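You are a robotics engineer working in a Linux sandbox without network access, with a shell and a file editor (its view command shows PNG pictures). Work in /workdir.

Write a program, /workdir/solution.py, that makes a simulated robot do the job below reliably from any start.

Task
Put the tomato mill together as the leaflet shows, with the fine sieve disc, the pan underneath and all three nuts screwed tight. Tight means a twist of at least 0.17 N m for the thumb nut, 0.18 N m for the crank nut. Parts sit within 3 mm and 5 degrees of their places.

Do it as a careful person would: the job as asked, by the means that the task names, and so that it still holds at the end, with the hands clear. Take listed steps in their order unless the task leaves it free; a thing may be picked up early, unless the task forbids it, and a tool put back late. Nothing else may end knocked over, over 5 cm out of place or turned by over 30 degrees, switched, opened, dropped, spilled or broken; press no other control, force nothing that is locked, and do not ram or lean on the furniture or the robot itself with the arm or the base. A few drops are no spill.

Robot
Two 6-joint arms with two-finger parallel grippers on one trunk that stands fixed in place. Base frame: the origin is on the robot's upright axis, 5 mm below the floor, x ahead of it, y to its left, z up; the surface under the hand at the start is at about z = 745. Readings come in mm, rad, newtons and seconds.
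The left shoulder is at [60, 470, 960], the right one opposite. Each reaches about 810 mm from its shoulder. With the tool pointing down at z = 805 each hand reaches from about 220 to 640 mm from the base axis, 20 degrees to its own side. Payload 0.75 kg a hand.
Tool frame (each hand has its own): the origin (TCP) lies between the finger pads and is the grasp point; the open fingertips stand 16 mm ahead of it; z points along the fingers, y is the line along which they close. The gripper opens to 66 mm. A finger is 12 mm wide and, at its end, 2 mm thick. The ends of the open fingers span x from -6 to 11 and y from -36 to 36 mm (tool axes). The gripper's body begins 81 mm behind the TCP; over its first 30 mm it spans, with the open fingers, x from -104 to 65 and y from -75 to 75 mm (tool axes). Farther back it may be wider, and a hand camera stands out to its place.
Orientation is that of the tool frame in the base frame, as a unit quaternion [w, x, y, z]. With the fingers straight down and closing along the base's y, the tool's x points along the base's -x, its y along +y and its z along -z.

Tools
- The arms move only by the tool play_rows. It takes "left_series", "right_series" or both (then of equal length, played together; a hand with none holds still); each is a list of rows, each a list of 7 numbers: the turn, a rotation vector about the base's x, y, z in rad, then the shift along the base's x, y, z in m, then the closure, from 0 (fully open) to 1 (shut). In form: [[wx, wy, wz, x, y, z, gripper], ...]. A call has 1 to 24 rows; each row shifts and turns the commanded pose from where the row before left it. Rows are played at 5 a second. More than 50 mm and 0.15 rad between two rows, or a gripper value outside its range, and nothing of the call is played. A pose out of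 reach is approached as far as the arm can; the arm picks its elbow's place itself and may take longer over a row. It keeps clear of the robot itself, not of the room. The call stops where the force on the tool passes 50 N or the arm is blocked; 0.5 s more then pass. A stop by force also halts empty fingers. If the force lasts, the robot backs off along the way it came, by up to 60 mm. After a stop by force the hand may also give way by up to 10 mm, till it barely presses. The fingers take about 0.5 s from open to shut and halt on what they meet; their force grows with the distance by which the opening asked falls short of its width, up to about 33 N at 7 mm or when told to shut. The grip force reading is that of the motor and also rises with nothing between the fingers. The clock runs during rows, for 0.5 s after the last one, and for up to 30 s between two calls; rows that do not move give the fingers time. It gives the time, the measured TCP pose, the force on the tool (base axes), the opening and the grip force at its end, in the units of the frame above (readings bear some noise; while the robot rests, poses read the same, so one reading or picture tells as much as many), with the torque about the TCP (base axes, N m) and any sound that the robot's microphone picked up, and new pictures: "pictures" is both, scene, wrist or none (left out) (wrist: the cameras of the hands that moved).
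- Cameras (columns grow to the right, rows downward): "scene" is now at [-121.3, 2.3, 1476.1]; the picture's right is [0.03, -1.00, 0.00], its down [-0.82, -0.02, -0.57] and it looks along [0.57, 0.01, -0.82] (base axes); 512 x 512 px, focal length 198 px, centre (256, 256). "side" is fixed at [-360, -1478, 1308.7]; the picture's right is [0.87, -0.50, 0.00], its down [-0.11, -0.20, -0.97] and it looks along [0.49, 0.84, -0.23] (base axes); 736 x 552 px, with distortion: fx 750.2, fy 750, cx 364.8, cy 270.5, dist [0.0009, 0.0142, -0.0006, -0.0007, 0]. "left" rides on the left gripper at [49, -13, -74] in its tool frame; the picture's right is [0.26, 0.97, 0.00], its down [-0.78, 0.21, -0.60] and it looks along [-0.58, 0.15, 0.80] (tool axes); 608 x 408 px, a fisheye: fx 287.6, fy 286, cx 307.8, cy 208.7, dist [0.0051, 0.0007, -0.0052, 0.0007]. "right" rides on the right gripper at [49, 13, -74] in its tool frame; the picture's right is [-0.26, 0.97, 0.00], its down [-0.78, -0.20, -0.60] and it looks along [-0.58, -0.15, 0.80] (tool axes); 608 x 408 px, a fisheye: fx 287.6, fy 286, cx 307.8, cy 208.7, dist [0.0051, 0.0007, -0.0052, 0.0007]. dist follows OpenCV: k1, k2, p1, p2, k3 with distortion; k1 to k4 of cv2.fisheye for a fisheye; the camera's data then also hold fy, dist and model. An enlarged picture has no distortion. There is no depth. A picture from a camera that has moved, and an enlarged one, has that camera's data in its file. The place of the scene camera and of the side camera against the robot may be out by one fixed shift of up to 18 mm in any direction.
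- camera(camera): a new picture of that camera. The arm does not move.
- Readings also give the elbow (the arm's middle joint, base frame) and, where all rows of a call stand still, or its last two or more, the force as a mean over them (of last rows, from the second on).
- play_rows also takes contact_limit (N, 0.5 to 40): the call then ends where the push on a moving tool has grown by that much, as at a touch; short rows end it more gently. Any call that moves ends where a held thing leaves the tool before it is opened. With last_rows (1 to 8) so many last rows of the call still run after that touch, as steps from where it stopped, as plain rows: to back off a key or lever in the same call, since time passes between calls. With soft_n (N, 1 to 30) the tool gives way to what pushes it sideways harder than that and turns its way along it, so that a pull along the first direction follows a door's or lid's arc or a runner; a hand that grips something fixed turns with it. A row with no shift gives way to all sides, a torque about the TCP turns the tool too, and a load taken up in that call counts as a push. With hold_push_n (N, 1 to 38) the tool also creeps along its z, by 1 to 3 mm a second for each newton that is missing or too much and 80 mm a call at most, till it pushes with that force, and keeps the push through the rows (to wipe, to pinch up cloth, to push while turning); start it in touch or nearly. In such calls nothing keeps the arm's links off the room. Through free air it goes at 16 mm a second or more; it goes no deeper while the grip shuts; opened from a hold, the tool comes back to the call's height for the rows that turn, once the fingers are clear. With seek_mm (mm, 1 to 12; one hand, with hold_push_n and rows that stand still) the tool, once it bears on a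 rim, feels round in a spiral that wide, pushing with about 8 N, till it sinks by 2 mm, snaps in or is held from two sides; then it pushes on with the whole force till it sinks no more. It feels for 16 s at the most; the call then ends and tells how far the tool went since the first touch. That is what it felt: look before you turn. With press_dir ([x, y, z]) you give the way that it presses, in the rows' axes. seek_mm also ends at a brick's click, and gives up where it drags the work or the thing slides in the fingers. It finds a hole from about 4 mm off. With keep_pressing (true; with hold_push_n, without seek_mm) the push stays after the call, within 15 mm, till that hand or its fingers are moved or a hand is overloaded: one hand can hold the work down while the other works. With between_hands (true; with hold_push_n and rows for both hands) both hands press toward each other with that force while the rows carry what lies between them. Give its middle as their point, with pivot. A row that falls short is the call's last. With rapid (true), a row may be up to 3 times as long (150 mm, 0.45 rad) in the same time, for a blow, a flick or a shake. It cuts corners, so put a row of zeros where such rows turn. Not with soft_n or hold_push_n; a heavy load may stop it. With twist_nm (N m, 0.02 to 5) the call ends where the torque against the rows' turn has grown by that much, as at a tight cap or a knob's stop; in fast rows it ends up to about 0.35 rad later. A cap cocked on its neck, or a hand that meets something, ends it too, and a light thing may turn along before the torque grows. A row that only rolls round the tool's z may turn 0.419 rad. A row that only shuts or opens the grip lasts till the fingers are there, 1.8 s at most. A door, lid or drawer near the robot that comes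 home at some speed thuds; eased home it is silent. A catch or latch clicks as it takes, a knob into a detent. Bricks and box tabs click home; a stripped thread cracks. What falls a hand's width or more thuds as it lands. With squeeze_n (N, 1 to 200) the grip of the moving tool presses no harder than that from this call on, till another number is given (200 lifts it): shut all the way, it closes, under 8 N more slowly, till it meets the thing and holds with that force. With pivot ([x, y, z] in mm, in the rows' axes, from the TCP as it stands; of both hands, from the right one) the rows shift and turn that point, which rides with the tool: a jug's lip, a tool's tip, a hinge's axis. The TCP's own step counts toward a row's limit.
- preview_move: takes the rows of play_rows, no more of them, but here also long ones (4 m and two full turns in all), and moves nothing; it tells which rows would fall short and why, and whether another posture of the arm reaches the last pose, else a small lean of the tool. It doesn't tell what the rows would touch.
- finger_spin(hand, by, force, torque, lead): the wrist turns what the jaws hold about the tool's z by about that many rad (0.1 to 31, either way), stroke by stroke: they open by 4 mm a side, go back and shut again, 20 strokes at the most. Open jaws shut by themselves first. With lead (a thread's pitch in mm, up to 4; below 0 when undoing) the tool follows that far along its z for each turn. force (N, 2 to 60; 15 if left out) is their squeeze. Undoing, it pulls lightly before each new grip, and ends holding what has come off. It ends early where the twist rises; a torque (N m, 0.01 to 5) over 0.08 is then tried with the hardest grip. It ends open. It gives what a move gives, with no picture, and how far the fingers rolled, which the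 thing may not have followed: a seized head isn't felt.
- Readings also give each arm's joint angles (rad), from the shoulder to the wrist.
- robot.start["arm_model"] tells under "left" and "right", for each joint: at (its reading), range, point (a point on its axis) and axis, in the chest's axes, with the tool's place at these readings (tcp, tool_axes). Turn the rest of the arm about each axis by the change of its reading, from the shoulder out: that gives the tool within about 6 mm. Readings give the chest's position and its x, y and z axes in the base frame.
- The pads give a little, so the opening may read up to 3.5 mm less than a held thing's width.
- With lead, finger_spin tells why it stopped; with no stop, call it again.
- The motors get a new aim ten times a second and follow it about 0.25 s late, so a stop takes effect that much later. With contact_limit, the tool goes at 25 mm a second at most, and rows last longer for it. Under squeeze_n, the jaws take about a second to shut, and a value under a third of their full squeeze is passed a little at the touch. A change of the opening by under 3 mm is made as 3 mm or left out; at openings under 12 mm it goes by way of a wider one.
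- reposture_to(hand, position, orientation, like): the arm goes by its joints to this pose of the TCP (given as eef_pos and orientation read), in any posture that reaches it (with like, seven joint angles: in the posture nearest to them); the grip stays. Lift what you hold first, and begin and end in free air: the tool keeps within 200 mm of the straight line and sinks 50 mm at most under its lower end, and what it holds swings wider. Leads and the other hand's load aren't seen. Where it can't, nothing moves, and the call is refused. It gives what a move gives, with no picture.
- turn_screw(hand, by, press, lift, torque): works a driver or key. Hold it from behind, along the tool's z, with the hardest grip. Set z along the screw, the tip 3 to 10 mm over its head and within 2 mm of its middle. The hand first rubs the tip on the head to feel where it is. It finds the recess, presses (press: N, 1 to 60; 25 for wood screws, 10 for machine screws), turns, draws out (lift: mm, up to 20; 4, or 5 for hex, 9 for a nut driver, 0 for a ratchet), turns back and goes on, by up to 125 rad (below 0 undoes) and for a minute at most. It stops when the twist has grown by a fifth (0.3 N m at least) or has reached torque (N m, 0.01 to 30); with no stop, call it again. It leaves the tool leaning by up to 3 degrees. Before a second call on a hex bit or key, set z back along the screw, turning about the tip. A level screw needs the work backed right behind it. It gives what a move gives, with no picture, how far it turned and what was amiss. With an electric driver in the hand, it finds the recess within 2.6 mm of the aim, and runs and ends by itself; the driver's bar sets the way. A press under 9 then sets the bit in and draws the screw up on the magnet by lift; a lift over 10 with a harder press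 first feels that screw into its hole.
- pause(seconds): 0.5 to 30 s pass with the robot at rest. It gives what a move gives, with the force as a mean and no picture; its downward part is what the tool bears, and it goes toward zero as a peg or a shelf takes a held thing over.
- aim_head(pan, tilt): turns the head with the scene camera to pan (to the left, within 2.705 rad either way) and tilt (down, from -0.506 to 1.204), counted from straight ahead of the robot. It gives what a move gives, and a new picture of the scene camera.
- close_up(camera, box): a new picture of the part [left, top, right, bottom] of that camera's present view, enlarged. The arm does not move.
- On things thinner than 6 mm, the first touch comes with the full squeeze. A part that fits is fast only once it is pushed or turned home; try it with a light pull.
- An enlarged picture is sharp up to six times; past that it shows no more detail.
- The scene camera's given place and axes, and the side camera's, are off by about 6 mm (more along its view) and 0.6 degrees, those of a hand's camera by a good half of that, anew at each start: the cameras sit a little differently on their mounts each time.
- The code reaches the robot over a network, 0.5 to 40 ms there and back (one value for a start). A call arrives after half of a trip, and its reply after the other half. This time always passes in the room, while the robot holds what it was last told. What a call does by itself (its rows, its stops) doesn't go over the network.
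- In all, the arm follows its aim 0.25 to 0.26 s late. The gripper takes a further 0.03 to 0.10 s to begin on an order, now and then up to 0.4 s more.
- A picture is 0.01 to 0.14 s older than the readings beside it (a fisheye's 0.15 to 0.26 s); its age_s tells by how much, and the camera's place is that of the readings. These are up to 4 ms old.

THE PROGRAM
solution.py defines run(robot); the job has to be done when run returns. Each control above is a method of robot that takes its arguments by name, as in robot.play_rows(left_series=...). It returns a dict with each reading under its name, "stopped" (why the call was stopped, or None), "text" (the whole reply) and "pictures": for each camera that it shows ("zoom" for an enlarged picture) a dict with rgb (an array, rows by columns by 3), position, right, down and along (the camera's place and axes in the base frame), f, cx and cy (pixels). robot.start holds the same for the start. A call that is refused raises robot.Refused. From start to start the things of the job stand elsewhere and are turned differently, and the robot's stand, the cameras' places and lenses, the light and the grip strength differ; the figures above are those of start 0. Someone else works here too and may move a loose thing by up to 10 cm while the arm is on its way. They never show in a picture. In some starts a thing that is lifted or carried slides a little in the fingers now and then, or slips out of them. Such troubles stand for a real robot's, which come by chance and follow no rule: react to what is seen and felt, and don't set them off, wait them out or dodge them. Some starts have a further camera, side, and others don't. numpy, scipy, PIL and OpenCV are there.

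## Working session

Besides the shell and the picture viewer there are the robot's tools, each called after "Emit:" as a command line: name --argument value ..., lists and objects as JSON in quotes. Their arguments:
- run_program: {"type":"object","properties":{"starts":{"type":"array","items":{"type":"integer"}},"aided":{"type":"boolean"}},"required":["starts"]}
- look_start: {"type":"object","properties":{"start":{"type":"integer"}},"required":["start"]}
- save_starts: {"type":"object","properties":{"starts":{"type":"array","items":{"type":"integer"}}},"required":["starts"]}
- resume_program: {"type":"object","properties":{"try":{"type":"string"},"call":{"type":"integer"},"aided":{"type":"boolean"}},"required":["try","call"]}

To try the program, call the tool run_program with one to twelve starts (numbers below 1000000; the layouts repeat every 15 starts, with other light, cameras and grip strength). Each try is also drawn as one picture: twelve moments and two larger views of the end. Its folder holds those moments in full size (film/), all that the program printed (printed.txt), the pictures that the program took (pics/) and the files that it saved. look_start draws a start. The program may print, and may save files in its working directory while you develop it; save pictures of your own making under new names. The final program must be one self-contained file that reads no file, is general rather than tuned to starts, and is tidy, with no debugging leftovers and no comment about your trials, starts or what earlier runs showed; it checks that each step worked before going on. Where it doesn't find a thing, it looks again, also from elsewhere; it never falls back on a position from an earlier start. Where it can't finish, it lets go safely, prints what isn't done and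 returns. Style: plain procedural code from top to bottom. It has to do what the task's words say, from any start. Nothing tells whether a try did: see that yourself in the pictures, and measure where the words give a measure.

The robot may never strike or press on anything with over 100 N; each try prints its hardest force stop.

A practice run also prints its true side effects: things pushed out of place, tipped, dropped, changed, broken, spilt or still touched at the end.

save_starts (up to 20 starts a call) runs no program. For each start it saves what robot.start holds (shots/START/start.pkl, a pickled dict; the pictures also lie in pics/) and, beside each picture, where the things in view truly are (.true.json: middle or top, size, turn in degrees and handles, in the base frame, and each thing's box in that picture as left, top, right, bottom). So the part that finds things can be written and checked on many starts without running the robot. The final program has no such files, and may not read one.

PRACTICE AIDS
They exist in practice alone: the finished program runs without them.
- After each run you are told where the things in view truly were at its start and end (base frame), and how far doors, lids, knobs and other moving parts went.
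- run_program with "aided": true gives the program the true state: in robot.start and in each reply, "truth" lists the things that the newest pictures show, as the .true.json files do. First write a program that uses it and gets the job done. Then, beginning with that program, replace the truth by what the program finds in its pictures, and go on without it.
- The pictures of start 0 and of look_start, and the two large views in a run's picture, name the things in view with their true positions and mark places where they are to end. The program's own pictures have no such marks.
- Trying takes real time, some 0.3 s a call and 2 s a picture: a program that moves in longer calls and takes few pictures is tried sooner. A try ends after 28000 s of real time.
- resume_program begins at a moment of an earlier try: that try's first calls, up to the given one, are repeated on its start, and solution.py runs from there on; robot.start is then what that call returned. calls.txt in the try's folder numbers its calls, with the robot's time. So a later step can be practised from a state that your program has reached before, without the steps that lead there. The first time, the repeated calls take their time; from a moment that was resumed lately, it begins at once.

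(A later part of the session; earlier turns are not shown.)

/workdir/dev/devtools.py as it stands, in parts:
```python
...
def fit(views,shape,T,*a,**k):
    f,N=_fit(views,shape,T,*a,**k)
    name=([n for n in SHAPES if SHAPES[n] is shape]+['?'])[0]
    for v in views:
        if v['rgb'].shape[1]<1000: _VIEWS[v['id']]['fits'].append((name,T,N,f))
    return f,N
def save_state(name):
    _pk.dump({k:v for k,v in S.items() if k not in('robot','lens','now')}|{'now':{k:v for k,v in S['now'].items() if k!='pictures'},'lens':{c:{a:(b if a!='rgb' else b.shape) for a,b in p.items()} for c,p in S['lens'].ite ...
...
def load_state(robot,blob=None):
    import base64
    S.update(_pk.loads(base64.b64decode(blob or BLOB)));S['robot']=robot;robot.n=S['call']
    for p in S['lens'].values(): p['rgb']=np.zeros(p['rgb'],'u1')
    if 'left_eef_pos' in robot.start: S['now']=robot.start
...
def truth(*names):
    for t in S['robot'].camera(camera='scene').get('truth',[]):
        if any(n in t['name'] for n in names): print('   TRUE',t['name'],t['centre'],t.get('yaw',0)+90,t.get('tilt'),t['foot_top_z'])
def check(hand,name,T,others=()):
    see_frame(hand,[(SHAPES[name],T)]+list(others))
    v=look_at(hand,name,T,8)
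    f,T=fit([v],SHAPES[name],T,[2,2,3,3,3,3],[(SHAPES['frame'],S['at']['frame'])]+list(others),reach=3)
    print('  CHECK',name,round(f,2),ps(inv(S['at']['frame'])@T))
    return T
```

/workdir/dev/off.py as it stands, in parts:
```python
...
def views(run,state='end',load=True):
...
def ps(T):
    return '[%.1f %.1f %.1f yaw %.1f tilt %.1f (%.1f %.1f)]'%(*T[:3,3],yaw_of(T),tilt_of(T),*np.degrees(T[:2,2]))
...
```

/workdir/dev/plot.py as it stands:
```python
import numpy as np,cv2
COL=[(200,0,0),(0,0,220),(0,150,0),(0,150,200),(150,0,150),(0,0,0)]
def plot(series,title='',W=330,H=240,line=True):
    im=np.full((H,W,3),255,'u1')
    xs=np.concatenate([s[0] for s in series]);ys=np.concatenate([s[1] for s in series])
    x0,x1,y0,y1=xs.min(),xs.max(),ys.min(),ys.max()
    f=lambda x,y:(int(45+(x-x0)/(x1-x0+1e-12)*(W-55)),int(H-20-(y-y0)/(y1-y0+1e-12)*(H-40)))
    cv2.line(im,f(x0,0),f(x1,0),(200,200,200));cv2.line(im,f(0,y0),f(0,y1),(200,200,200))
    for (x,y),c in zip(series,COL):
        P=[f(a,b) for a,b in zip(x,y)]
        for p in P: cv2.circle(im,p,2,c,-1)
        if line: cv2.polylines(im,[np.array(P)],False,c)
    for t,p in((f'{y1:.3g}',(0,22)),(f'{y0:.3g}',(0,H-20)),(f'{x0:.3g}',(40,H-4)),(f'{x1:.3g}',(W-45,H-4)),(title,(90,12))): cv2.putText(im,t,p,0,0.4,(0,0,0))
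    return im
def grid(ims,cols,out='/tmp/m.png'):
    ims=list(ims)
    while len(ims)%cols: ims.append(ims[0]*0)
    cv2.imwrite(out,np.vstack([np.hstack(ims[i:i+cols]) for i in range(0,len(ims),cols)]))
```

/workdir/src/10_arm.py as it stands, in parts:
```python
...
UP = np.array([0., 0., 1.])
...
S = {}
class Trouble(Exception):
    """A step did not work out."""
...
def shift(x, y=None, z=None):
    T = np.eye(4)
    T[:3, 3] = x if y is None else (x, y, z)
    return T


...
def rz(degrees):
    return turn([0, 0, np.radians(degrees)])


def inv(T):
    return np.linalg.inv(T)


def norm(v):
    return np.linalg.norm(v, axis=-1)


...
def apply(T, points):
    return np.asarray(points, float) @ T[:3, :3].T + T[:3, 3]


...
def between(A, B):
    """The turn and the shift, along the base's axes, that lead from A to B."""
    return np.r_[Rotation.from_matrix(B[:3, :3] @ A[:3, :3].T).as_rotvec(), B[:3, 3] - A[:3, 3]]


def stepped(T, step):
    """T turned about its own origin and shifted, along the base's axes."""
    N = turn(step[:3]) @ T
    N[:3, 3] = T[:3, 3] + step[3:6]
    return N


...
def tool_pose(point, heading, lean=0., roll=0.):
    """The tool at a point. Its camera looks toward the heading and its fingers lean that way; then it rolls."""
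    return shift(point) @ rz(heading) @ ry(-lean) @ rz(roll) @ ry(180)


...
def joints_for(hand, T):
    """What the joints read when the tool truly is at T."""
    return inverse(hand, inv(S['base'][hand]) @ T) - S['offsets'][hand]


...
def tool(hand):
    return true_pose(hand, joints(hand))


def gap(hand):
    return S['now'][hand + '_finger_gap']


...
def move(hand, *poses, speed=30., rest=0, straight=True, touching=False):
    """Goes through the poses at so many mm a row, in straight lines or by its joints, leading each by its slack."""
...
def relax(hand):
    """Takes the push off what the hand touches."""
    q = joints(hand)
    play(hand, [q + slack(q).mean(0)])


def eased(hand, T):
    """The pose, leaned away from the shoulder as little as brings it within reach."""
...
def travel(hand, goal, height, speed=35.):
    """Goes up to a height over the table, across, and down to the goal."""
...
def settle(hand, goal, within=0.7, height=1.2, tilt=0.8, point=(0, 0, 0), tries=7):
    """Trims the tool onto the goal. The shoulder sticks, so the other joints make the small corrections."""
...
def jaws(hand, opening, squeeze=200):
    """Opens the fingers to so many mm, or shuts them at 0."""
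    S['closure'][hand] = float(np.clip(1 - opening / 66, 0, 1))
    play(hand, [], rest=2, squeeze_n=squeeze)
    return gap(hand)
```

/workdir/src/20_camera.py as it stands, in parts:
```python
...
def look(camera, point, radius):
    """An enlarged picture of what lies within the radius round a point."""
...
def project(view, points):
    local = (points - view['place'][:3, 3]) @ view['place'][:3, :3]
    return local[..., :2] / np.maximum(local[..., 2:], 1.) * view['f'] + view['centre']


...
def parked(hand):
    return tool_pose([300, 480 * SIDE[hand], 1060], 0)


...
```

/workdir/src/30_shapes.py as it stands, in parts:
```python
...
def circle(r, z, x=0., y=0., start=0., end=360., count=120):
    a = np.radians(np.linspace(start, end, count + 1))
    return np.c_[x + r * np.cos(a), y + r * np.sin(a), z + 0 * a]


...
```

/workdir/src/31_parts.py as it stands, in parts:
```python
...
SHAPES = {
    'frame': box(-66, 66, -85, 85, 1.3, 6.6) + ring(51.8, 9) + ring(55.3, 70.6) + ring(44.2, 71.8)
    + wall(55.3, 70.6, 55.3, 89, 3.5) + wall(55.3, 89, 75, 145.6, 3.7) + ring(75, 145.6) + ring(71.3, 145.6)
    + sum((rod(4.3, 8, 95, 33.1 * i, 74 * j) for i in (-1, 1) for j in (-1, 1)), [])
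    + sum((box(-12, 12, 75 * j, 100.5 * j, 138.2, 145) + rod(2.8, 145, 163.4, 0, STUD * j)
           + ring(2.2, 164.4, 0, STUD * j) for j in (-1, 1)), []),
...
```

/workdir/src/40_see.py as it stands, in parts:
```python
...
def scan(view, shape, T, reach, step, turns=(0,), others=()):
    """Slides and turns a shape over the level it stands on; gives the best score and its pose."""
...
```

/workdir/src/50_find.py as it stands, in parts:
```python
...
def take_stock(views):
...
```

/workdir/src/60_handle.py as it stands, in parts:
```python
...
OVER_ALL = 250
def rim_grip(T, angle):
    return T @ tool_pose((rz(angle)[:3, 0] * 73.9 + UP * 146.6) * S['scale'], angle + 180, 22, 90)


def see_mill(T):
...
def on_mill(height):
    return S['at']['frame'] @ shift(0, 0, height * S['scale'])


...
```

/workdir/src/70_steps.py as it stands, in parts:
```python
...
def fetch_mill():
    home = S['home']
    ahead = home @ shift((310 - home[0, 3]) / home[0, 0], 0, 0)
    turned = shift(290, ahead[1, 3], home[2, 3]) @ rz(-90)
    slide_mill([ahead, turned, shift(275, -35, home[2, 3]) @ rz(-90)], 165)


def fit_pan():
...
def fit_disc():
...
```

```bash
cd /workdir && cat src/50_find.py src/60_handle.py src/70_steps.py; for f in dev/build.sh dev/res.sh dev/e8.py dev/show.py; do echo "#### $f"; cat $f; done
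```

```text
# ---------------------------------------------------------------- finding things

# How high over the table each thing is laid out, how fine the search for it is, and the least score that counts.
SEARCH = {'frame': (0, 5, 0.38), 'pan': (10.5, 4, 0.58), 'disc': (10.5, 3, 0.55), 'rotor': (14, 3, 0.48),
          'spring': (10, 2, 0.5), 'bar': (19, 3, 0.7), 'thumb nut': (10, 2, 0.65), 'crank': (10, 2.5, 0.55),
          'crank nut': (10, 2, 0.65)}


def is_coarse(view, T):
    """Whether a sieve disc has large holes: then its pattern outlasts a blur."""
    spots = np.dstack(np.meshgrid(np.arange(-45, 45, 0.5), np.arange(-45, 45, 0.5), [2.]))
    tones = np.log(sample(view['rgb'], project(view, apply(sized(T), spots))).mean(2) + 10)
    pattern = cv2.GaussianBlur(tones, (0, 0), 3) - cv2.GaussianBlur(tones, (0, 0), 6)
    return np.median(abs(pattern[abs(norm(spots) - 29) < 11])) > 0.05


def search(view, name, near=MIDDLE, radius=650, turns=range(-16, 17, 8), level=None):
    """Looks for a thing that stands upright within a radius round a point; gives its likely poses."""
    laid_out, step, least = SEARCH[name]
    reach = 12 * step
    height = S['table'] + (laid_out if level is None else level) * S['scale']
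    places = [shift(x, y, height) for x in np.arange(220 + reach, 760, 2 * reach)
              for y in np.arange(-560, 660, 2 * reach) if np.hypot(x - near[0], y - near[1]) < radius]
    seen = sightings(view, name, places, reach, step, (0,) if name in ROUND else turns)
    if 0: print(name, [(round(float(score), 2), T[:2, 3].astype(int).tolist()) for score, T in seen[:3]])  # DEV
    return [T for score, T in seen if score > least and not (name == 'disc' and is_coarse(view, T))]


def take_stock(views):
    view = survey()
    S['scale'] = 1.02
    T = search(view, 'frame')[0]
    for pictures, reach in (([view], 4), ([view] + views, 2), ([view] + views, 1)):
        T = fit(pictures, SHAPES['frame'], T, [0.01, 0.01, 3, 5, 5, 2], reach=reach, growth=0.05)[1]
    S['table'] = T[2, 3]
    S['at'] = {'frame': T}
    S['home'] = T
    for name in ('pan', 'disc', 'bar'):
        S['at'][name] = search(view, name)[0]
    for name in ('rotor', 'spring', 'crank', 'thumb nut', 'crank nut'):
        S['at'][name] = search(view, name, S['at']['bar'][:3, 3], 190)[0]


# ---------------------------------------------------------------- moving the mill

STANDING = [0.15, 0.15, 5, 5, 5, 5]
OVER_ALL = 250


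def rim_grip(T, angle):
    return T @ tool_pose((rz(angle)[:3, 0] * 73.9 + UP * 146.6) * S['scale'], angle + 180, 22, 90)


def see_mill(T):
    view = look('scene', T[:3, 3] + 80 * UP, 170)
    T = scan(view, SHAPES['frame'], T, 40, 4, range(-18, 19, 6))[1]
    found, T = fit([view], SHAPES['frame'], T, [0.01, 0.01, 5, 5, 5, 0.01], reach=4)
    print('  mill', round(found, 2), ps(T))  # DEV
    if found < 0.3:
        raise Trouble('the mill is not where it was expected')
    S['at']['frame'] = T
    return T


def slide_mill(stops, angle):
    """Takes the mill by its rim and slides it over the table, through the given poses."""
    mill = see_mill(S['at']['frame'])
    grip = eased('left', rim_grip(mill, angle))
    jaws('left', 30)
    travel('left', grip @ shift(0, 0, -40), OVER_ALL)
    move('left', grip, speed=10)
    settle('left', grip, 1.5, 2, 2)
    if not 1.5 < jaws('left', 0) < 10:
        raise Trouble('the rim is not between the fingers')
    for stop in stops:
        aim = stop
        for _ in range(4):
            move('left', *[eased('left', rim_grip(stepped(mill, between(mill, aim) * k), angle))
                           for k in np.linspace(0.2, 1, 5)], speed=9, rest=3, touching=True)
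            mill = see_mill(stop)
            miss = between(mill, stop)
            if norm(miss[3:]) < 6 and abs(miss[2]) < 0.07:
                break
            aim = stepped(aim, 0.8 * miss)
    relax('left')
    jaws('left', 24)
    move('left', tool('left') @ shift(0, 0, -40), speed=15)
    see_mill(mill)


# ---------------------------------------------------------------- picking and placing

# Where each part is gripped, how wide it is there, and the headings and leans that the tool may have against it.
ANY_WAY = range(0, 360, 10)
GRIPS = {'pan': ([-97, 0, 21], 15.8, [0], [15, 20, 12, 25, 30, 35, 40]),
         'disc': ([0, 0, 4.5], 17.1, ANY_WAY, [0, 5, 10]),
         'rotor': ([0, 0, 60], 11.3, ANY_WAY, range(0, 60, 4)),
         'spring': ([0, 0, 17], 17.7, ANY_WAY, range(0, 50, 4)),
         'bar': ([0, 0, -3], 24.5, [90, -90], range(0, 40, 4)),
         'thumb nut': ([0, 0, 2.5], 23.6, ANY_WAY, [0]),
         'crank': ([0, 0, 2], 20.2, [0, 10, 20, 30], range(0, 45, 4)),
         'crank nut': ([0, 0, 3], 24.7, ANY_WAY, [0])}


def choose_grip(hand, name, T, seat):
    """The tool's pose against the part that suits both where the part lies and where it goes."""
    tips, _, headings, leans = GRIPS[name]
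    for lean in leans:
        point = np.multiply(tips, S['scale']) + ry(-lean)[:3, 2] * 8 + UP * (8 + lean / 15)
        options = []
        for heading in headings:
            grip = tool_pose(point, heading, lean)
            ends = [T @ grip] + [seat @ grip] * (name not in ROUND)
            if all(reachable(hand, raised(end, height)) for end in ends for height in (0, 25)):
                options.append((sum(abs(joints_for(hand, end)[5]) ** 3 for end in ends), grip))
        if options:
            return min(options, key=lambda option: option[0])[1]
    raise Trouble('the %s is out of reach' % name)


def look_at(camera, name, T, margin):
    corners = apply(sized(T), np.vstack([corners for kind, _, corners in SHAPES[name] if kind == 'solid']))
    middle = (corners.max(0) + corners.min(0)) / 2
    return look(camera, middle, norm(corners - middle).max() + margin)


def see_held(hand, name, others=()):
    """Measures how the part sits in the fingers."""
    T = tool(hand) @ S['held'][hand]
    view = look_at(hand, name, T, 6)
    found, T = fit([view], SHAPES[name], T, [2, 2, 3, 1.5, 1.5, 1.5], others, reach=2.5)
    print('  held', name, round(found, 2), ps(inv(S['held'][hand]) @ inv(tool(hand)) @ T), gap(hand))  # DEV
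    S['held'][hand] = inv(tool(hand)) @ T
    return found


def pick(hand, name, seat):
    shape, width, T = SHAPES[name], GRIPS[name][1] * S['scale'], S['at'][name]
    grip = choose_grip(hand, name, T, seat)
    jaws(hand, 66)
    travel(hand, eased(hand, raised(T @ grip, 70)), OVER_ALL)
    play(hand, [], rest=1)
    views = [look_at(hand, name, T, 20)]
    score, T = scan(views[0], shape, T, 16, 1, (0,) if name in ROUND else (-4, 0, 4))
    found, T = fit(views, shape, T, STANDING)
    print('  see', name, round(score, 2), round(found, 2), ps(T))  # DEV
    move(hand, raised(T @ grip, 25), speed=20, rest=1)
    views.append(look_at(hand, name, T, 8))
    found, T = fit(views, shape, T, STANDING)
    print('  see', name, round(found, 2), ps(T), joints_for(hand, T @ grip))  # DEV
    jaws(hand, width + 16)
    move(hand, T @ grip, speed=8)
    settle(hand, T @ grip)
    jaws(hand, 0, 8)
    if abs(jaws(hand, 0) - width + 1) > 3:
        raise Trouble('the %s is not between the fingers' % name)
    S['held'][hand] = inv(tool(hand)) @ T
    move(hand, raised(tool(hand), 25), speed=6, rest=1)
    see_held(hand, name)


def on_mill(height):
    return S['at']['frame'] @ shift(0, 0, height * S['scale'])


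def see_frame(hand, others):
    """Measures the mill with a hand's camera."""
    T = S['at']['frame']
    found, T = fit([look_at(hand, 'frame', T, 0)], SHAPES['frame'], T, [0.15, 0.15, 2, 3, 3, 0.7], others, reach=2.5)
    print('  frame', hand, round(found, 2), ps(T))  # DEV
    S['at']['frame'] = T


def held_part(hand, name):
    return [(SHAPES[name], tool(hand) @ S['held'][hand])]


def let_go(hand, name):
    relax(hand)
    jaws(hand, GRIPS[name][1] * S['scale'] + 12)


# ---------------------------------------------------------------- the steps

def fetch_mill():
    home = S['home']
    ahead = home @ shift((310 - home[0, 3]) / home[0, 0], 0, 0)
    turned = shift(290, ahead[1, 3], home[2, 3]) @ rz(-90)
    slide_mill([ahead, turned, shift(275, -35, home[2, 3]) @ rz(-90)], 165)


def fit_pan():
    hand = 'left'
    pick(hand, 'pan', on_mill(7.5))
    travel(hand, on_mill(19) @ shift(-165, 0, 0) @ inv(S['held'][hand]), 110)
    play(hand, [], rest=1)
    see_held(hand, 'pan')
    see_frame(hand, held_part(hand, 'pan'))
    move(hand, on_mill(19) @ inv(S['held'][hand]), speed=12, rest=1)
    see_held(hand, 'pan', [(SHAPES['frame'], S['at']['frame'])])
    see_frame(hand, held_part(hand, 'pan'))
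    move(hand, on_mill(13) @ inv(S['held'][hand]), speed=3)
    settle(hand, on_mill(13) @ inv(S['held'][hand]), 0.5, point=S['held'][hand][:3, 3])
    move(hand, on_mill(5) @ inv(S['held'][hand]), speed=2, touching=True)
    print('  placed', ps(inv(on_mill(0)) @ tool(hand) @ S['held'][hand]))  # DEV
    let_go(hand, 'pan')
    move(hand, tool(hand) @ shift(40, 0, -50), speed=12, rest=1)


def facing(hand, seat):
    """The seat of a round part, turned so that the wrist need not roll."""
    goal = seat @ inv(S['held'][hand])
    return seat @ rz(bearing(seat[:3, 3] - SHOULDER[hand]) - bearing(-goal[:3, 0]))


def fit_disc():
    hand = 'left'
    pick(hand, 'disc', on_mill(72))
    travel(hand, facing(hand, on_mill(110)) @ inv(S['held'][hand]), 200)
    play(hand, [], rest=1)
    see_held(hand, 'disc')
    see_frame(hand, held_part(hand, 'disc'))
    goal = facing(hand, on_mill(72)) @ inv(S['held'][hand])
    move(hand, raised(goal, 12), speed=6)
    settle(hand, raised(goal, 12), 0.5)
    move(hand, raised(goal, -3), speed=2, touching=True)
    print('  placed', ps(inv(on_mill(0)) @ tool(hand) @ S['held'][hand]))  # DEV
    let_go(hand, 'disc')
    move(hand, raised(tool(hand), 60), speed=12, rest=1)


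#### dev/build.sh
#!/bin/sh
# usage: dev/build.sh mainfile  (mainfile defines main(robot))
cd /workdir
(cat src/[1-8]*.py; echo "np.set_printoptions(precision=3,suppress=True,linewidth=200)"; cat dev/devtools.py "$@" dev/log.py) > solution.py
python3 -m py_compile solution.py
#### dev/res.sh
#!/bin/sh
# usage: dev/res.sh RUN STATE MAINFILE : build a program that resumes from a saved state
cd /workdir
python3 - "$1" "$2" <<'P' > /tmp/blob.py
import sys,base64,pickle,glob
r,s=sys.argv[1].split('_');f='/workdir/runs/%03d_start%s/state_%s.pkl'%(int(r),s,sys.argv[2]);b=open(f,'rb').read()
print('BLOB=%r'%base64.b64encode(b).decode());print(f,'call',pickle.loads(b)['call'],file=sys.stderr)
P
dev/build.sh /tmp/blob.py "$3"
#### dev/e8.py
def main(robot):
    load_state(robot)
    take_stock([])
    move('right',tool_pose([300,-150,1000],70),rest=2);S['tag']='body';look('scene',[300,-150,1080],170);move('right',parked('right'));S['tag']=''
    fetch_mill();save_state('mill')
    fit_pan();save_state('pan');check('left','pan',on_mill(7.5))
    fit_disc();check('left','disc',on_mill(72))
    travel('left',parked('left'),OVER_ALL);save_state('disc')
    truth('frame','pan','fine')
#### dev/show.py
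# usage: show.py RUN SIZE COLS ids...   (draws the last fit of each shape in these views)
exec(open('/workdir/dev/off.py').read())
V=views(sys.argv[1]);ids=[]
for a in sys.argv[4:]:
    if ':' in a: x,y=a.split(':');ids+=list(range(len(V)))[int(x):int(y) if y else None]
    else: ids.append(int(a))
ims=[]
for i in ids:
    v=V[i];F={n:(N,f) for n,T,N,f in v['fits'] if n!='?'}
    ims.append(draw(v,[(n,F[n][0]) for n in F],int(sys.argv[2]),'c%d '%v['call']+' '.join('%s %.2f'%(n,F[n][1]) for n in F)))
grid(ims,int(sys.argv[3]))
```

```bash
cd /workdir && for f in dev/devtools.py dev/log.py dev/off.py dev/e7.py dev/trace.py; do echo "#### $f"; cat $f; done; ls runs/012_start0 runs/012_start0/film; cat runs/012_start0/printed.txt | tail -20
```

```text
#### dev/devtools.py
import pickle as _pk
_VIEWS=[]
_snap=snap
def snap(camera,box):
    v=_snap(camera,box)
    v['id']=len(_VIEWS)
    _VIEWS.append({k:(a.copy() if hasattr(a,'copy') else a) for k,a in v.items() if k!='rgb'}|{'call':S['robot'].n,'tag':S.get('tag',''),'fits':[]})
    cv2.imwrite('v_%03d.jpg'%v['id'],v['rgb'][...,::-1],[cv2.IMWRITE_JPEG_QUALITY,97,cv2.IMWRITE_JPEG_SAMPLING_FACTOR,cv2.IMWRITE_JPEG_SAMPLING_FACTOR_444])
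    return v
_fit=fit
def fit(views,shape,T,*a,**k):
    f,N=_fit(views,shape,T,*a,**k)
    name=([n for n in SHAPES if SHAPES[n] is shape]+['?'])[0]
    for v in views:
        if v['rgb'].shape[1]<1000: _VIEWS[v['id']]['fits'].append((name,T,N,f))
    return f,N
def save_state(name):
    _pk.dump({k:v for k,v in S.items() if k not in('robot','lens','now')}|{'now':{k:v for k,v in S['now'].items() if k!='pictures'},'lens':{c:{a:(b if a!='rgb' else b.shape) for a,b in p.items()} for c,p in S['lens'].items()},'call':S['robot'].n},open('state_%s.pkl'%name,'wb'))
def save_views():
    _pk.dump(_VIEWS,open('views.pkl','wb'))
def load_state(robot,blob=None):
    import base64
    S.update(_pk.loads(base64.b64decode(blob or BLOB)));S['robot']=robot;robot.n=S['call']
    for p in S['lens'].values(): p['rgb']=np.zeros(p['rgb'],'u1')
    if 'left_eef_pos' in robot.start: S['now']=robot.start
def ps(T):
    return '[%.1f %.1f %.1f yaw %.1f tilt %.1f %.1f]'%(*T[:3,3],yaw_of(T),*np.degrees(T[:2,2]))
def truth(*names):
    for t in S['robot'].camera(camera='scene').get('truth',[]):
        if any(n in t['name'] for n in names): print('   TRUE',t['name'],t['centre'],t.get('yaw',0)+90,t.get('tilt'),t['foot_top_z'])
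def check(hand,name,T,others=()):
    see_frame(hand,[(SHAPES[name],T)]+list(others))
    v=look_at(hand,name,T,8)
    f,T=fit([v],SHAPES[name],T,[2,2,3,3,3,3],[(SHAPES['frame'],S['at']['frame'])]+list(others),reach=3)
    print('  CHECK',name,round(f,2),ps(inv(S['at']['frame'])@T))
    return T
#### dev/log.py
import pickle as _pk, time as _tm
class _Log:
    def __init__(s, robot):
        s._r=robot; s.start=robot.start; s.Refused=robot.Refused; s.log=[('start',{},s._strip(robot.start))]; s.n=0
    def _strip(s,r):
        d={k:v for k,v in r.items() if k!='pictures'}
        d['pictures']={c:{k:v for k,v in p.items() if k!='rgb'} for c,p in (r.get('pictures') or {}).items()}
        return d
    def __getattr__(s,name):
        f=getattr(s._r,name)
        def g(**kw):
            s.n+=1
            try:
                r=f(**kw)
            except s.Refused as e:
                s.log.append((name,kw,{'refused':str(e)})); raise
            s.log.append((name,kw,s._strip(r)))
            return r
        return g
    def save(s):
        _pk.dump(s.log,open('log.pkl','wb'))
def run(robot):
    R=_Log(robot)
    t=_tm.time()
    try:
        main(R)
    finally:
        R.save(); save_views(); save_state("end"); print('real',round(_tm.time()-t),'cpu',round(_tm.process_time()))
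#### dev/off.py
import glob,pickle,sys,json
sys.path.insert(0,'/workdir/dev')
for _f in sorted(glob.glob('/workdir/src/[1-8]*.py')): exec(compile(open(_f).read(),_f,'exec'))
from plot import plot,grid
np.set_printoptions(precision=2,suppress=True,linewidth=170)
def rundir(run): return run if '/' in run else glob.glob('/workdir/runs/%03d_start%s'%(int(run.split('_')[0]),run.split('_')[1]))[0]
def views(run,state='end',load=True):
    run=rundir(run)
    S.update(pickle.load(open(run+'/state_%s.pkl'%state,'rb')))
    V=pickle.load(open(run+'/views.pkl','rb'))
    files=sorted(glob.glob(run+'/pics/*_zoom.png'),key=lambda f:int(f.split('/')[-1].split('_')[0]))
    own=sorted(glob.glob(run+'/v_*.jpg'))
    if own: files=own
    for v,f in zip(V,files):
        v['file']=f;v['place']=camera_place(v['camera'],v['given'])
        if load: v['rgb']=cv2.imread(f)[...,::-1].copy()
    if len(files)!=len(V): print('files',len(files),'views',len(V))
    return V
def ps(T):
    return '[%.1f %.1f %.1f yaw %.1f tilt %.1f (%.1f %.1f)]'%(*T[:3,3],yaw_of(T),tilt_of(T),*np.degrees(T[:2,2]))
def tile(v,im=None,size=400,text=''):
    im=(v['rgb'] if im is None else im)[...,::-1]
    if v['camera']!='scene': im=im[::-1,::-1]
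    im=cv2.resize(np.ascontiguousarray(im),(size,size),interpolation=cv2.INTER_AREA if size<im.shape[0] else cv2.INTER_CUBIC)
    cv2.putText(im,'%s %s %s %s'%(v.get('id',''),v['camera'][0],v.get('tag',''),text),(3,14),0,0.45,(255,255,0),1)
    return im
def draw(v,items,size=500,text='',others=()):
    k=size/len(v['rgb']);im=cv2.resize(v['rgb'],(size,size),interpolation=cv2.INTER_AREA if k<1 else cv2.INTER_CUBIC)
    for n,(shape,T) in enumerate(items):
        if isinstance(shape,str): shape=SHAPES[shape]
        P,D=outline(v,shape,T,others)
        for p in (project(v,apply(sized(T),P))+0.5)*k-0.5:
            if abs(p).max()<5000: cv2.circle(im,tuple(np.round(p*16).astype(int)),12,[(0,255,0),(0,255,255),(255,0,255)][n%3],-1,cv2.LINE_AA,4)
    return tile(v,im,size,text)
NAMES={'mill frame':'frame','catch pan':'pan','fine sieve disc':'disc','paddle rotor':'rotor','coil spring':'spring','cross bar':'bar','crank':'crank','thumb nut':'thumb nut','crank nut':'crank nut'}
def true_T(t,s=1):
    n=NAMES[t['name']]
    return shift(*t['centre'][:2],t['foot_top_z'][0])@rz(t['yaw']+90)@shift({'pan':37.5,'crank':29}.get(n,0)*s,0,0)
def truths(start):
    seen={}
    for f in glob.glob(f'/workdir/shots/{start%15}/pics/*.true.json'):
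        for t in json.load(open(f))['things']: seen[(t['name'],tuple(t['centre']))]=t
    return list(seen.values())
def stitched(tiles):
    return dict(tiles[0], rgb=np.vstack([np.hstack([t['rgb'] for t in row]) for row in (tiles[:3], tiles[3:6])]))
def log(run): return pickle.load(open(rundir(run)+'/log.pkl','rb'))
#### dev/e7.py
def rim_grip(T,angle,lean=22):
    return T@tool_pose(rz(angle)[:3,0]*73.9*S['scale']+UP*(145.6*S['scale']+1),angle+180,lean,90)
def see_mill(T):
    v=look('scene',T[:3,3]+80*UP,170)
    s,T=scan(v,SHAPES['frame'],T,40,4,range(-60,61,6))
    f,T=fit([v],SHAPES['frame'],T,[.01,.01,5,5,5,.01],reach=4)
    return f,T
def main(robot):
    load_state(robot)
    take_stock([])
    print(S['scale'],{n:ps(T) for n,T in S['at'].items()})
    T=S['at']['frame'];h='left'
    jaws(h,30)
    G=rim_grip(T,165)
    print(joints_for(h,G))
    travel(h,G@shift(0,0,-40),240);move(h,G,speed=10);settle(h,G,1.5,2,2)
    print(jaws(h,0));save_state('grip')
    for x,y,yaw in((400,T[1,3],0),(300,T[1,3],0),(300,T[1,3],-30),(300,T[1,3],-60),(300,T[1,3],-90),(280,-45,-90)):
        N=shift(x,y,T[2,3])@rz(yaw)
        move(h,eased(h,rim_grip(N,165)),speed=10)
        f,M=see_mill(N)
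        print(x,y,yaw,f,ps(M),gap(h),S['now']['left_ft_force'],S['now']['left_wrist_torque'],between(tool(h),rim_grip(N,165)))
    jaws(h,30);move(h,tool(h)@shift(0,0,-40));travel(h,parked(h),240)
    truth('frame')
#### dev/trace.py
import sys,pickle
exec(open('src/10_arm.py').read())
np.set_printoptions(precision=1,suppress=True,linewidth=200,floatmode='fixed')
run,h,a,b=sys.argv[1],sys.argv[2],int(sys.argv[3]),int(sys.argv[4])
L=pickle.load(open(run+'/log.pkl','rb'))
def pose(r): S['now']=r;return read_pose(h)
P=pose(L[0][2])
for i,(n,kw,r) in enumerate(L):
    if h+'_eef_pos' not in r: continue
    T=pose(r)
    if a<=i<=b and (h+'_series' in kw or n!='play_rows'):
        C=P
        for row in kw.get(h+'_series',[]): C=stepped(C,np.array(row[:6])*[1,1,1,1000,1000,1000])
        print(i,len(kw.get(h+'_series',[])),'dc',np.round((inverse(h,C)-inverse(h,P))*1000).astype(int),'dq',np.round((inverse(h,T)-inverse(h,P))*1000).astype(int),T[:3,3],'F',r[h+'_ft_force'],r[h+'_wrist_torque'][2],r[h+'_finger_gap'],r['stopped'] or '')
    P=T
runs/012_start0:
calls.txt
film
film.png
log.pkl
pics
printed.txt
solution.py
state_end.pkl
v_000.jpg
v_001.jpg
v_002.jpg
v_003.jpg
v_004.jpg
v_005.jpg
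v_006.jpg
v_007.jpg
v_008.jpg
v_009.jpg
v_010.jpg
views.pkl

runs/012_start0/film:
00_67s.png
01_86s.png
02_86s.png
03_96s.png
04_96s.png
05_101s.png
06_101s.png
07_106s.png
08_106s.png
09_116s.png
10_116s.png
11_117s.png
real 57 cpu 17
Traceback (most recent call last):
  File "solution.py", line 1049, in run
    main(R)
    ~~~~^^^
  File "solution.py", line 1019, in main
    fetch_mill();save_state('mill')
    ~~~~~~~~~~^^
  File "solution.py", line 934, in fetch_mill
    slide_mill([ahead, turned, shift(275, -35, home[2, 3]) @ rz(-90)], 165)
    ~~~~~~~~~~^^^^^^^^^^^^^^^^^^^^^^^^^^^^^^^^^^^^^^^^^^^^^^^^^^^^^^^^^^^^^
  File "solution.py", line 825, in slide_mill
    mill = see_mill(stop)
  File "solution.py", line 805, in see_mill
    raise Trouble('the mill is not where it was expected')
<run_path>.Trouble: the mill is not where it was expected
```

View /workdir/start0/pics/000_scene.png

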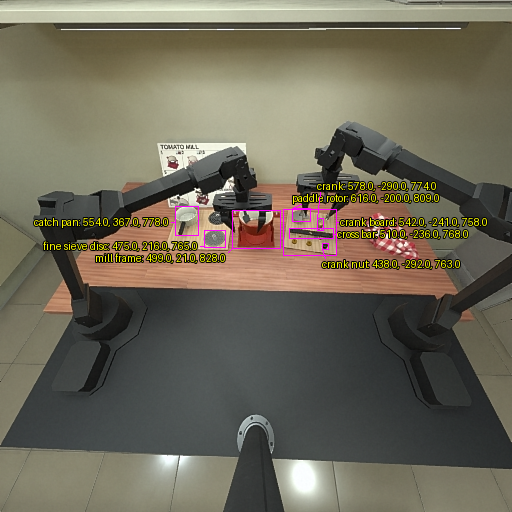

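View /workdir/runs/012_start0/v_006.jpg

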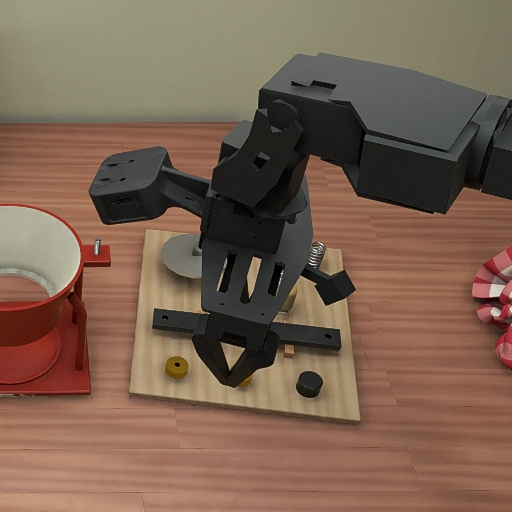

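```bash
cd /workdir && python3 dev/trace.py runs/012_start0 left 0 100; python3 dev/show.py 12_0 400 4 7:11; cat > /tmp/a.py <<'E'
exec(open('/workdir/dev/off.py').read())
V=views('12_0')
for v in V[7:]:
    T,g=v['hands'][0]
    print(ps(T@inv(rim_grip(np.eye(4),165))),g,joints_for('left',T))
E
python3 /tmp/a.py
```

```text
0 0 dc [0 0 0 0 0 0] dq [0 0 0 0 0 0] [ 299.5  480.3 1060.8] F [6.9, -0.7, 2.8] 0.04 66.1 
11 2 dc [0 0 0 0 0 0] dq [ 1  1 -1  0  4  1] [ 299.0  480.5 1060.9] F [3.4, -0.2, -0.5] 0.01 30.0 
12 22 dc [-1010   915  -885   293  -305 -2401] dq [-1010   925  -886   297  -277 -2399] [419.2  49.7 992.6] F [-7.0, 10.0, -1.4] 0.06 30.0 
13 4 dc [  -2   37  172   24 -192  -57] dq [  -3   40  151   27 -183  -64] [419.4  47.6 927.9] F [0.9, -1.7, 3.8] 0.11 30.0 
14 4 dc [ 22  79  -5   6 -77   4] dq [ 16  69  15   2 -86   6] [429.7  44.7 888.0] F [-2.2, 2.4, 2.4] 0.12 30.0 
15 1 dc [ 2  0 -7  3  0 -6] dq [ 2  2  0  3 -3 -6] [431.1  45.1 887.3] F [-7.0, 9.3, 0.8] 0.06 30.0 
16 1 dc [ 1  0 -9  0  8  4] dq [  1   2 -11   2   4  -1] [433.2  43.8 890.0] F [-6.8, 9.4, 0.4] -0.03 30.0 
17 2 dc [0 0 0 0 0 0] dq [ -1   3  -2   4   4 -31] [433.3  44.2 889.2] F [-5.1, 6.5, 2.0] 0.31 4.8 
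18 24 dc [-352 -257  410   86   -6 -415] dq [-284 -239  409  106  -13 -413] [281.2  56.8 890.8] F [12.7, -8.6, -7.6] 0.22 3.9 
19 4 dc [-16  -2   1  -3  15 -10] dq [-45  -5   2 -16  28  -6] [259.3  52.7 891.5] F [5.0, 0.4, -5.9] 0.18 3.9 
21 9 dc [ -32   90 -120  -24  129  -12] dq [ -27   67 -112   -9  125  -23] [252.3  42.5 892.1] F [1.0, 14.9, 0.9] 0.11 3.6 
23 24 dc [ 457 -193  324 -742 -390 2266] dq [ 415 -186  321 -755 -352 2229] [296.6  99.0 883.6] F [-6.6, 7.0, -0.6] 0.48 10.1 
24 6 dc [ 38  52 -82 -33 102 223] dq [ 45  51 -78 -37  94 228] [309.8  99.5 883.3] F [-5.2, 7.0, -0.2] 0.49 9.8 
[309.0 458.3 898.5 yaw -75.7 tilt 19.9 (-3.1 -19.3)] 66.1 [ 0.04 -0.4   1.96 -0.    1.57  0.04]
[320.0 40.5 740.6 yaw 4.4 tilt 3.1 (1.6 -2.7)] 3.9 [-1.28  0.4   1.64  0.42  1.05 -2.87]
[311.4 42.5 739.8 yaw 6.7 tilt 6.7 (2.3 -6.2)] 3.6 [-1.31  0.47  1.53  0.41  1.17 -2.89]
[292.3 23.0 739.5 yaw -86.4 tilt 1.5 (1.4 -0.6)] 9.8 [-0.85  0.33  1.77 -0.38  0.91 -0.43]
```

View /tmp/m.png

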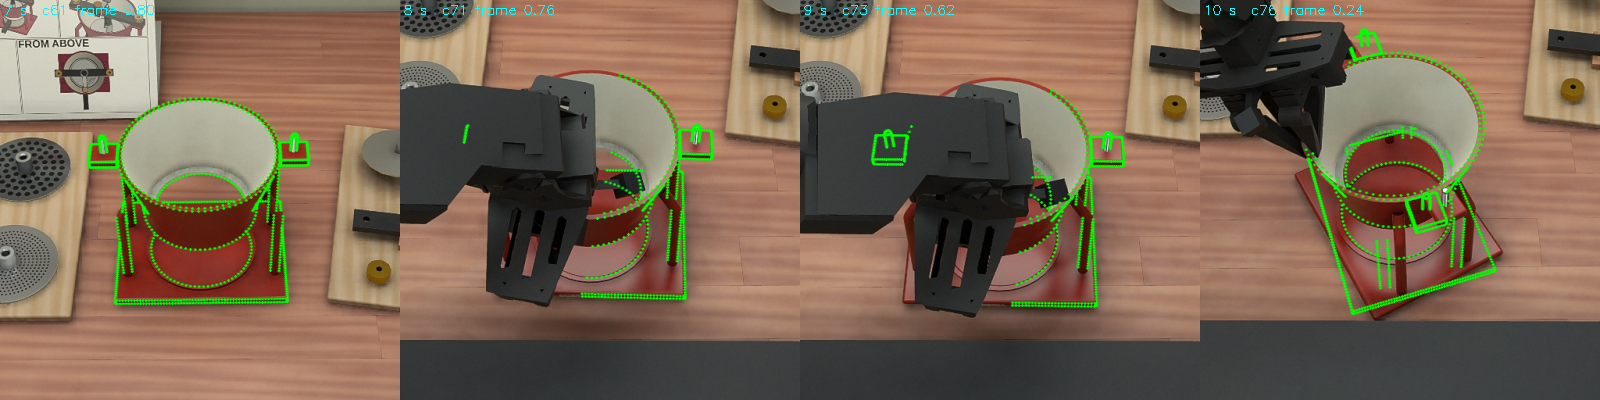

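```bash
cd /workdir; cat > /tmp/a.py <<'E'
exec(open('/workdir/dev/off.py').read())
V=views('12_0')
v=V[6];T,g=v['hands'][1]
k=2
im=cv2.resize(v['rgb'][...,::-1],None,fx=k,fy=k,interpolation=cv2.INTER_CUBIC)
im=(255*(im/255.)**0.6).astype('u1')
print(apply(inv(T),v['place'][:3,3]))
for x in range(-140,101,20):
    for z in range(-200,21,20):
        p=project(v,apply(T,[x,0,z]))*k
        cv2.circle(im,tuple(p.astype(int)),2,(0,255,0) if x and z else (0,0,255),-1)
        if x==-140 or z==20: cv2.putText(im,str(z if x==-140 else x),tuple(p.astype(int)+[-10,14]),0,0.4,(255,255,0))
cv2.imwrite('/tmp/m.png',im)
E
python3 /tmp/a.py
```

```text
[   1.44  441.83 -479.64]
```

View /tmp/m.png

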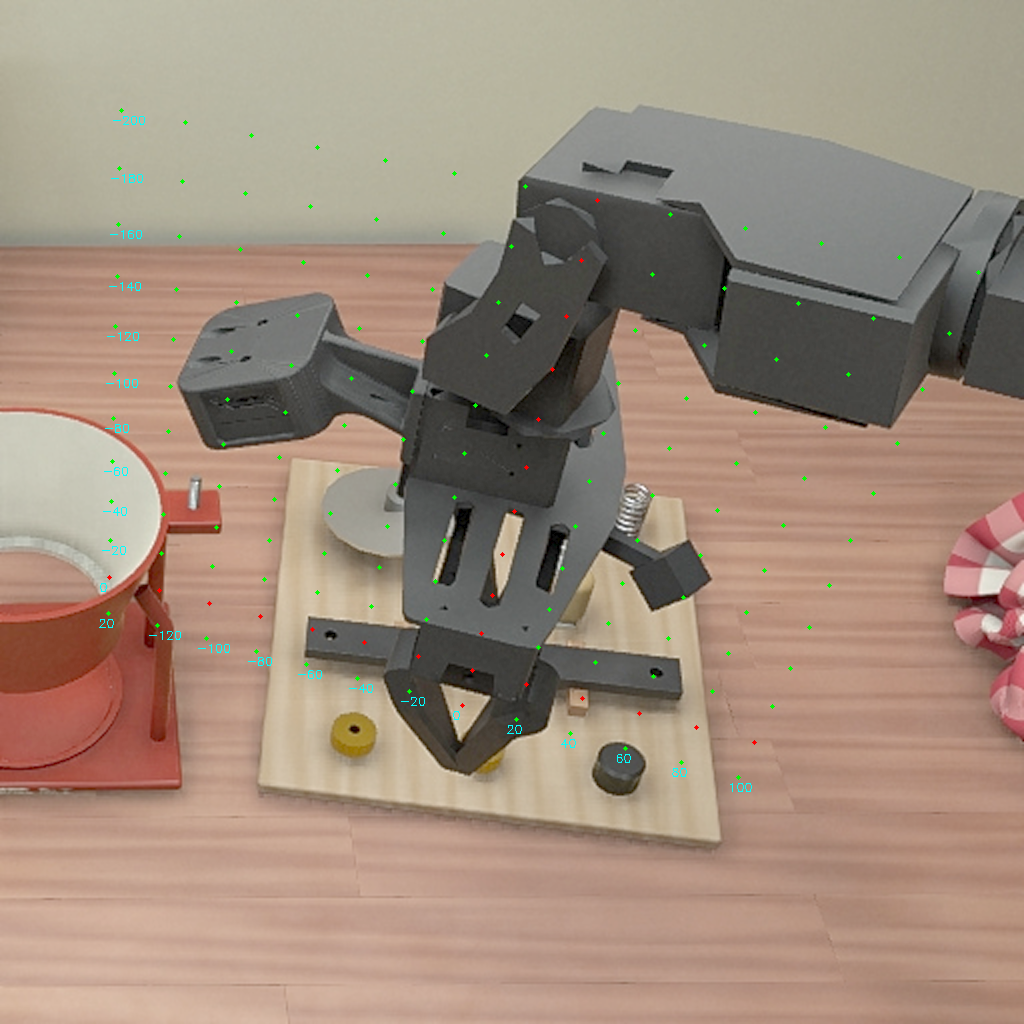

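```bash
cd /workdir && python3 - <<'E'
s=open('src/60_handle.py').read()
a=s.index('def rim_grip');b=s.index('# ---------------------------------------------------------------- picking')
s=s[:a]+'''def see_mill(T):
    view = look('scene', T[:3, 3] + 80 * UP, 170)
    T = scan(view, SHAPES['frame'], T, 44, 4, range(-30, 31, 6))[1]
    found, T = fit([view], SHAPES['frame'], T, [0.01, 0.01, 5, 5, 5, 0.01], reach=4)
    print('  mill', round(found, 2), ps(T), gap('left'), gap('right'))  # DEV
    if found < 0.3:
        raise Trouble('the mill is not where it was expected')
    S['at']['frame'] = T
    return T


def slide_mill(hand, grip, width, stops):
    """Takes hold of the mill and slides it over the table, through the given poses."""
    mill = see_mill(S['at']['frame'])
    start = eased(hand, mill @ grip)
    jaws(hand, width + 26)
    travel(hand, start @ shift(0, 0, -40), OVER_ALL)
    move(hand, start, speed=10)
    settle(hand, start, 1.5, 2, 2)
    if abs(jaws(hand, 0) - width) > 4:
        raise Trouble('the mill is not between the fingers')
    for stop in stops:
        aim = stop
        for _ in range(3):
            move(hand, *[eased(hand, stepped(mill, between(mill, aim) * k) @ grip) for k in np.linspace(0.2, 1, 5)],
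                 speed=9, rest=3, touching=True)
            mill = see_mill(stop)
            miss = between(mill, stop)
            if norm(miss[3:]) < 8 and abs(miss[2]) < 0.07:
                break
            aim = stepped(aim, 0.8 * miss)
    relax(hand)
    jaws(hand, width + 20)
    move(hand, tool(hand) @ shift(0, 0, -40), speed=15)
    see_mill(mill)


'''+s[b:]
open('src/60_handle.py','w').write(s)
s=open('src/70_steps.py').read()
a=s.index('def fetch_mill');b=s.index('def fit_pan')
s=s[:a]+'''def fetch_mill():
    home = S['home']
    rim = tool_pose((rz(165)[:3, 0] * 73.9 + UP * 146.6) * S['scale'], -15, 22, 90)
    slide_mill('left', rim, 5.5, [home @ shift((300 - home[0, 3]) / home[0, 0], 0, 0)])
    ear = tool_pose(np.array([0, -88, 147]) * S['scale'], 90)
    slide_mill('right', ear, 24 * S['scale'], [shift(280, S['at']['frame'][1, 3], home[2, 3]) @ rz(-92),
                                                shift(275, -35, home[2, 3]) @ rz(-92)])


'''+s[b:]
s=s.replace("""    ear = tool_pose(np""","""    travel('left', parked('left'), OVER_ALL)
    ear = tool_pose(np""").replace("""rz(-92)])

""","""rz(-92)])
    travel('right', parked('right'), OVER_ALL)

""")
open('src/70_steps.py','w').write(s)
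E
cat > dev/e8.py <<'E'
def main(robot):
    load_state(robot)
    take_stock([])
    fetch_mill();save_state('mill')
    fit_pan();save_state('pan');check('left','pan',on_mill(7.5))
    fit_disc();check('left','disc',on_mill(72))
    travel('left',parked('left'),OVER_ALL);save_state('disc')
    truth('frame','pan','fine')
E
dev/res.sh 10_0 calib dev/e8.py
```

```text
/workdir/runs/010_start0/state_calib.pkl call 51
```

Emit:
resume_program --try "010_start0" --call 51 --aided true

```text
start 0: the program crashed; ended at 130 s after 35 calls; force stops 0; side effects: mill frame is still touched; picture: runs/013_start0/film.png
truly, at the start (base frame, mm): mill frame middle [499.0, 21.0, 828.0], turned -89.0 degrees; catch pan middle [554.0, 367.0, 778.0], turned -89.0 degrees; fine sieve disc middle [475.0, 216.0, 765.0], turned -89.0 degrees; paddle rotor middle [616.0, -200.0, 809.0], turned -99.0 degrees; coil spring middle [619.0, -335.0, 771.0], turned -99.0 degrees; cross bar middle [510.0, -236.0, 768.0], turned -99.0 degrees; crank middle [578.0, -290.0, 774.0], turned -99.0 degrees; thumb nut middle [460.0, -156.0, 761.0], turned -99.0 degrees; thumb nut middle [449.0, -222.0, 761.0], turned -99.0 degrees; crank nut middle [438.0, -292.0, 763.0], turned -99.0 degrees; crank board middle [542.0, -241.0, 758.0], turned -99.0 degrees
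truly, at the end (base frame, mm): mill frame middle [273.0, 43.0, 828.0], turned -166.0 degrees; catch pan middle [554.0, 367.0, 778.0], turned -89.0 degrees; fine sieve disc middle [475.0, 216.0, 765.0], turned -89.0 degrees; paddle rotor middle [616.0, -200.0, 809.0], turned -99.0 degrees; coil spring middle [619.0, -335.0, 771.0], turned -99.0 degrees; cross bar middle [510.0, -236.0, 768.0], turned -99.0 degrees; crank middle [578.0, -290.0, 774.0], turned -99.0 degrees; thumb nut middle [460.0, -156.0, 761.0], turned -99.0 degrees; thumb nut middle [449.0, -222.0, 761.0], turned -99.0 degrees; crank nut middle [438.0, -292.0, 763.0], turned -99.0 degrees; pan board middle [541.0, 292.0, 750.0], turned -89.0 degrees
  mill 0.8 [500.1 21.2 744.7 yaw 0.7 tilt -0.0 0.0] 66.1 66.1
  mill 0.76 [313.2 24.7 744.7 yaw -1.8 tilt -0.0 0.0] 3.9 66.1
  mill 0.54 [305.9 20.8 744.7 yaw 0.2 tilt -0.0 0.0] 3.9 66.1
  mill 0.61 [306.9 20.5 744.7 yaw -0.4 tilt -0.0 0.0] 25.8 66.1
  mill 0.82 [306.4 20.7 744.7 yaw -0.3 tilt -0.0 0.0] 25.8 66.1
  mill 0.24 [301.1 42.5 744.7 yaw -88.4 tilt -0.0 0.0] 25.8 24.6
real 62 cpu 18
Traceback (most recent call last):
  File "solution.py", line 1048, in run
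    main(R)
    ~~~~^^^
  File "solution.py", line 1018, in main
    fetch_mill();save_state('mill')
    ~~~~~~~~~~^^
  File "solution.py", line 932, in fetch_mill
    slide_mill('right', ear, 24 * S['scale'], [shift(280, S['at']['frame'][1, 3], home[2, 3]) @ rz(-92),
    ~~~~~~~~~~^^^^^^^^^^^^^^^^^^^^^^^^^^^^^^^^^^^^^^^^^^^^^^^^^^^^^^^^^^^^^^^^^^^^^^^^^^^^^^^^^^^^^^^^^^
  File "solution.py", line 821, in slide_mill
    mill = see_mill(stop)
  File "solution.py", line 801, in see_mill
    raise Trouble('the mill is not where it was expected')
<run_path>.Trouble: the mill is not where it was expected
```

```bash
cd /workdir && python3 dev/trace.py runs/013_start0 right 0 100; python3 dev/show.py 13_0 500 3 -3: ; cat > /tmp/a.py <<'E'
exec(open('/workdir/dev/off.py').read())
V=views('13_0')
ear = tool_pose(np.array([0, -88, 147]) * S['scale'], 90)
for v in V[-1:]:
    T,g=v['hands'][1]
    print(ps(T@inv(ear)),g,joints_for('right',T))
E
python3 /tmp/a.py
```

```text
0 0 dc [0 0 0 0 0 0] dq [0 0 0 0 0 0] [ 300.9 -479.1 1060.8] F [7.9, -0.5, 2.6] -0.03 66.1 
28 2 dc [0 0 0 0 0 0] dq [-2  0  0  0  4 -2] [ 300.0 -479.6 1060.7] F [5.6, 0.2, 1.7] -0.02 50.1 
29 14 dc [1054  805 -756    5  -41 -522] dq [1049  801 -739   15  -45 -517] [307.7 -70.9 993.2] F [-6.1, -9.0, -2.7] 0.0 50.1 
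30 4 dc [   1   39  164   -6 -190    0] dq [   1   29  162   -2 -192   -4] [307.1 -72.1 931.5] F [0.0, 0.2, 3.9] -0.02 50.1 
31 5 dc [   0   43   70   -1 -112    5] dq [   0   39   79    0 -120   -2] [306.8 -73.1 890.6] F [0.6, 0.6, 4.4] -0.04 50.1 
32 2 dc [0 0 0 0 0 0] dq [ 2  3 -1 -5  3  4] [306.5 -73.6 889.6] F [-3.8, -6.1, 1.5] 0.05 24.4 
33 24 dc [ 278  101 -182   21   65 1814] dq [ 291  125 -189   11   81 1756] [188.6  11.1 882.2] F [-3.2, -12.1, -8.4] 0.53 24.9 
34 4 dc [  5  17 -30   2  13  69] dq [  5  16 -28   2  11  73] [186.9  16.2 882.2] F [-4.0, -12.4, -7.4] 0.57 24.6 
[271.5 23.5 734.5 yaw -88.1 tilt 1.1 (0.7 0.8)] 24.6 [1.31 0.62 1.24 0.02 1.31 1.26]
```

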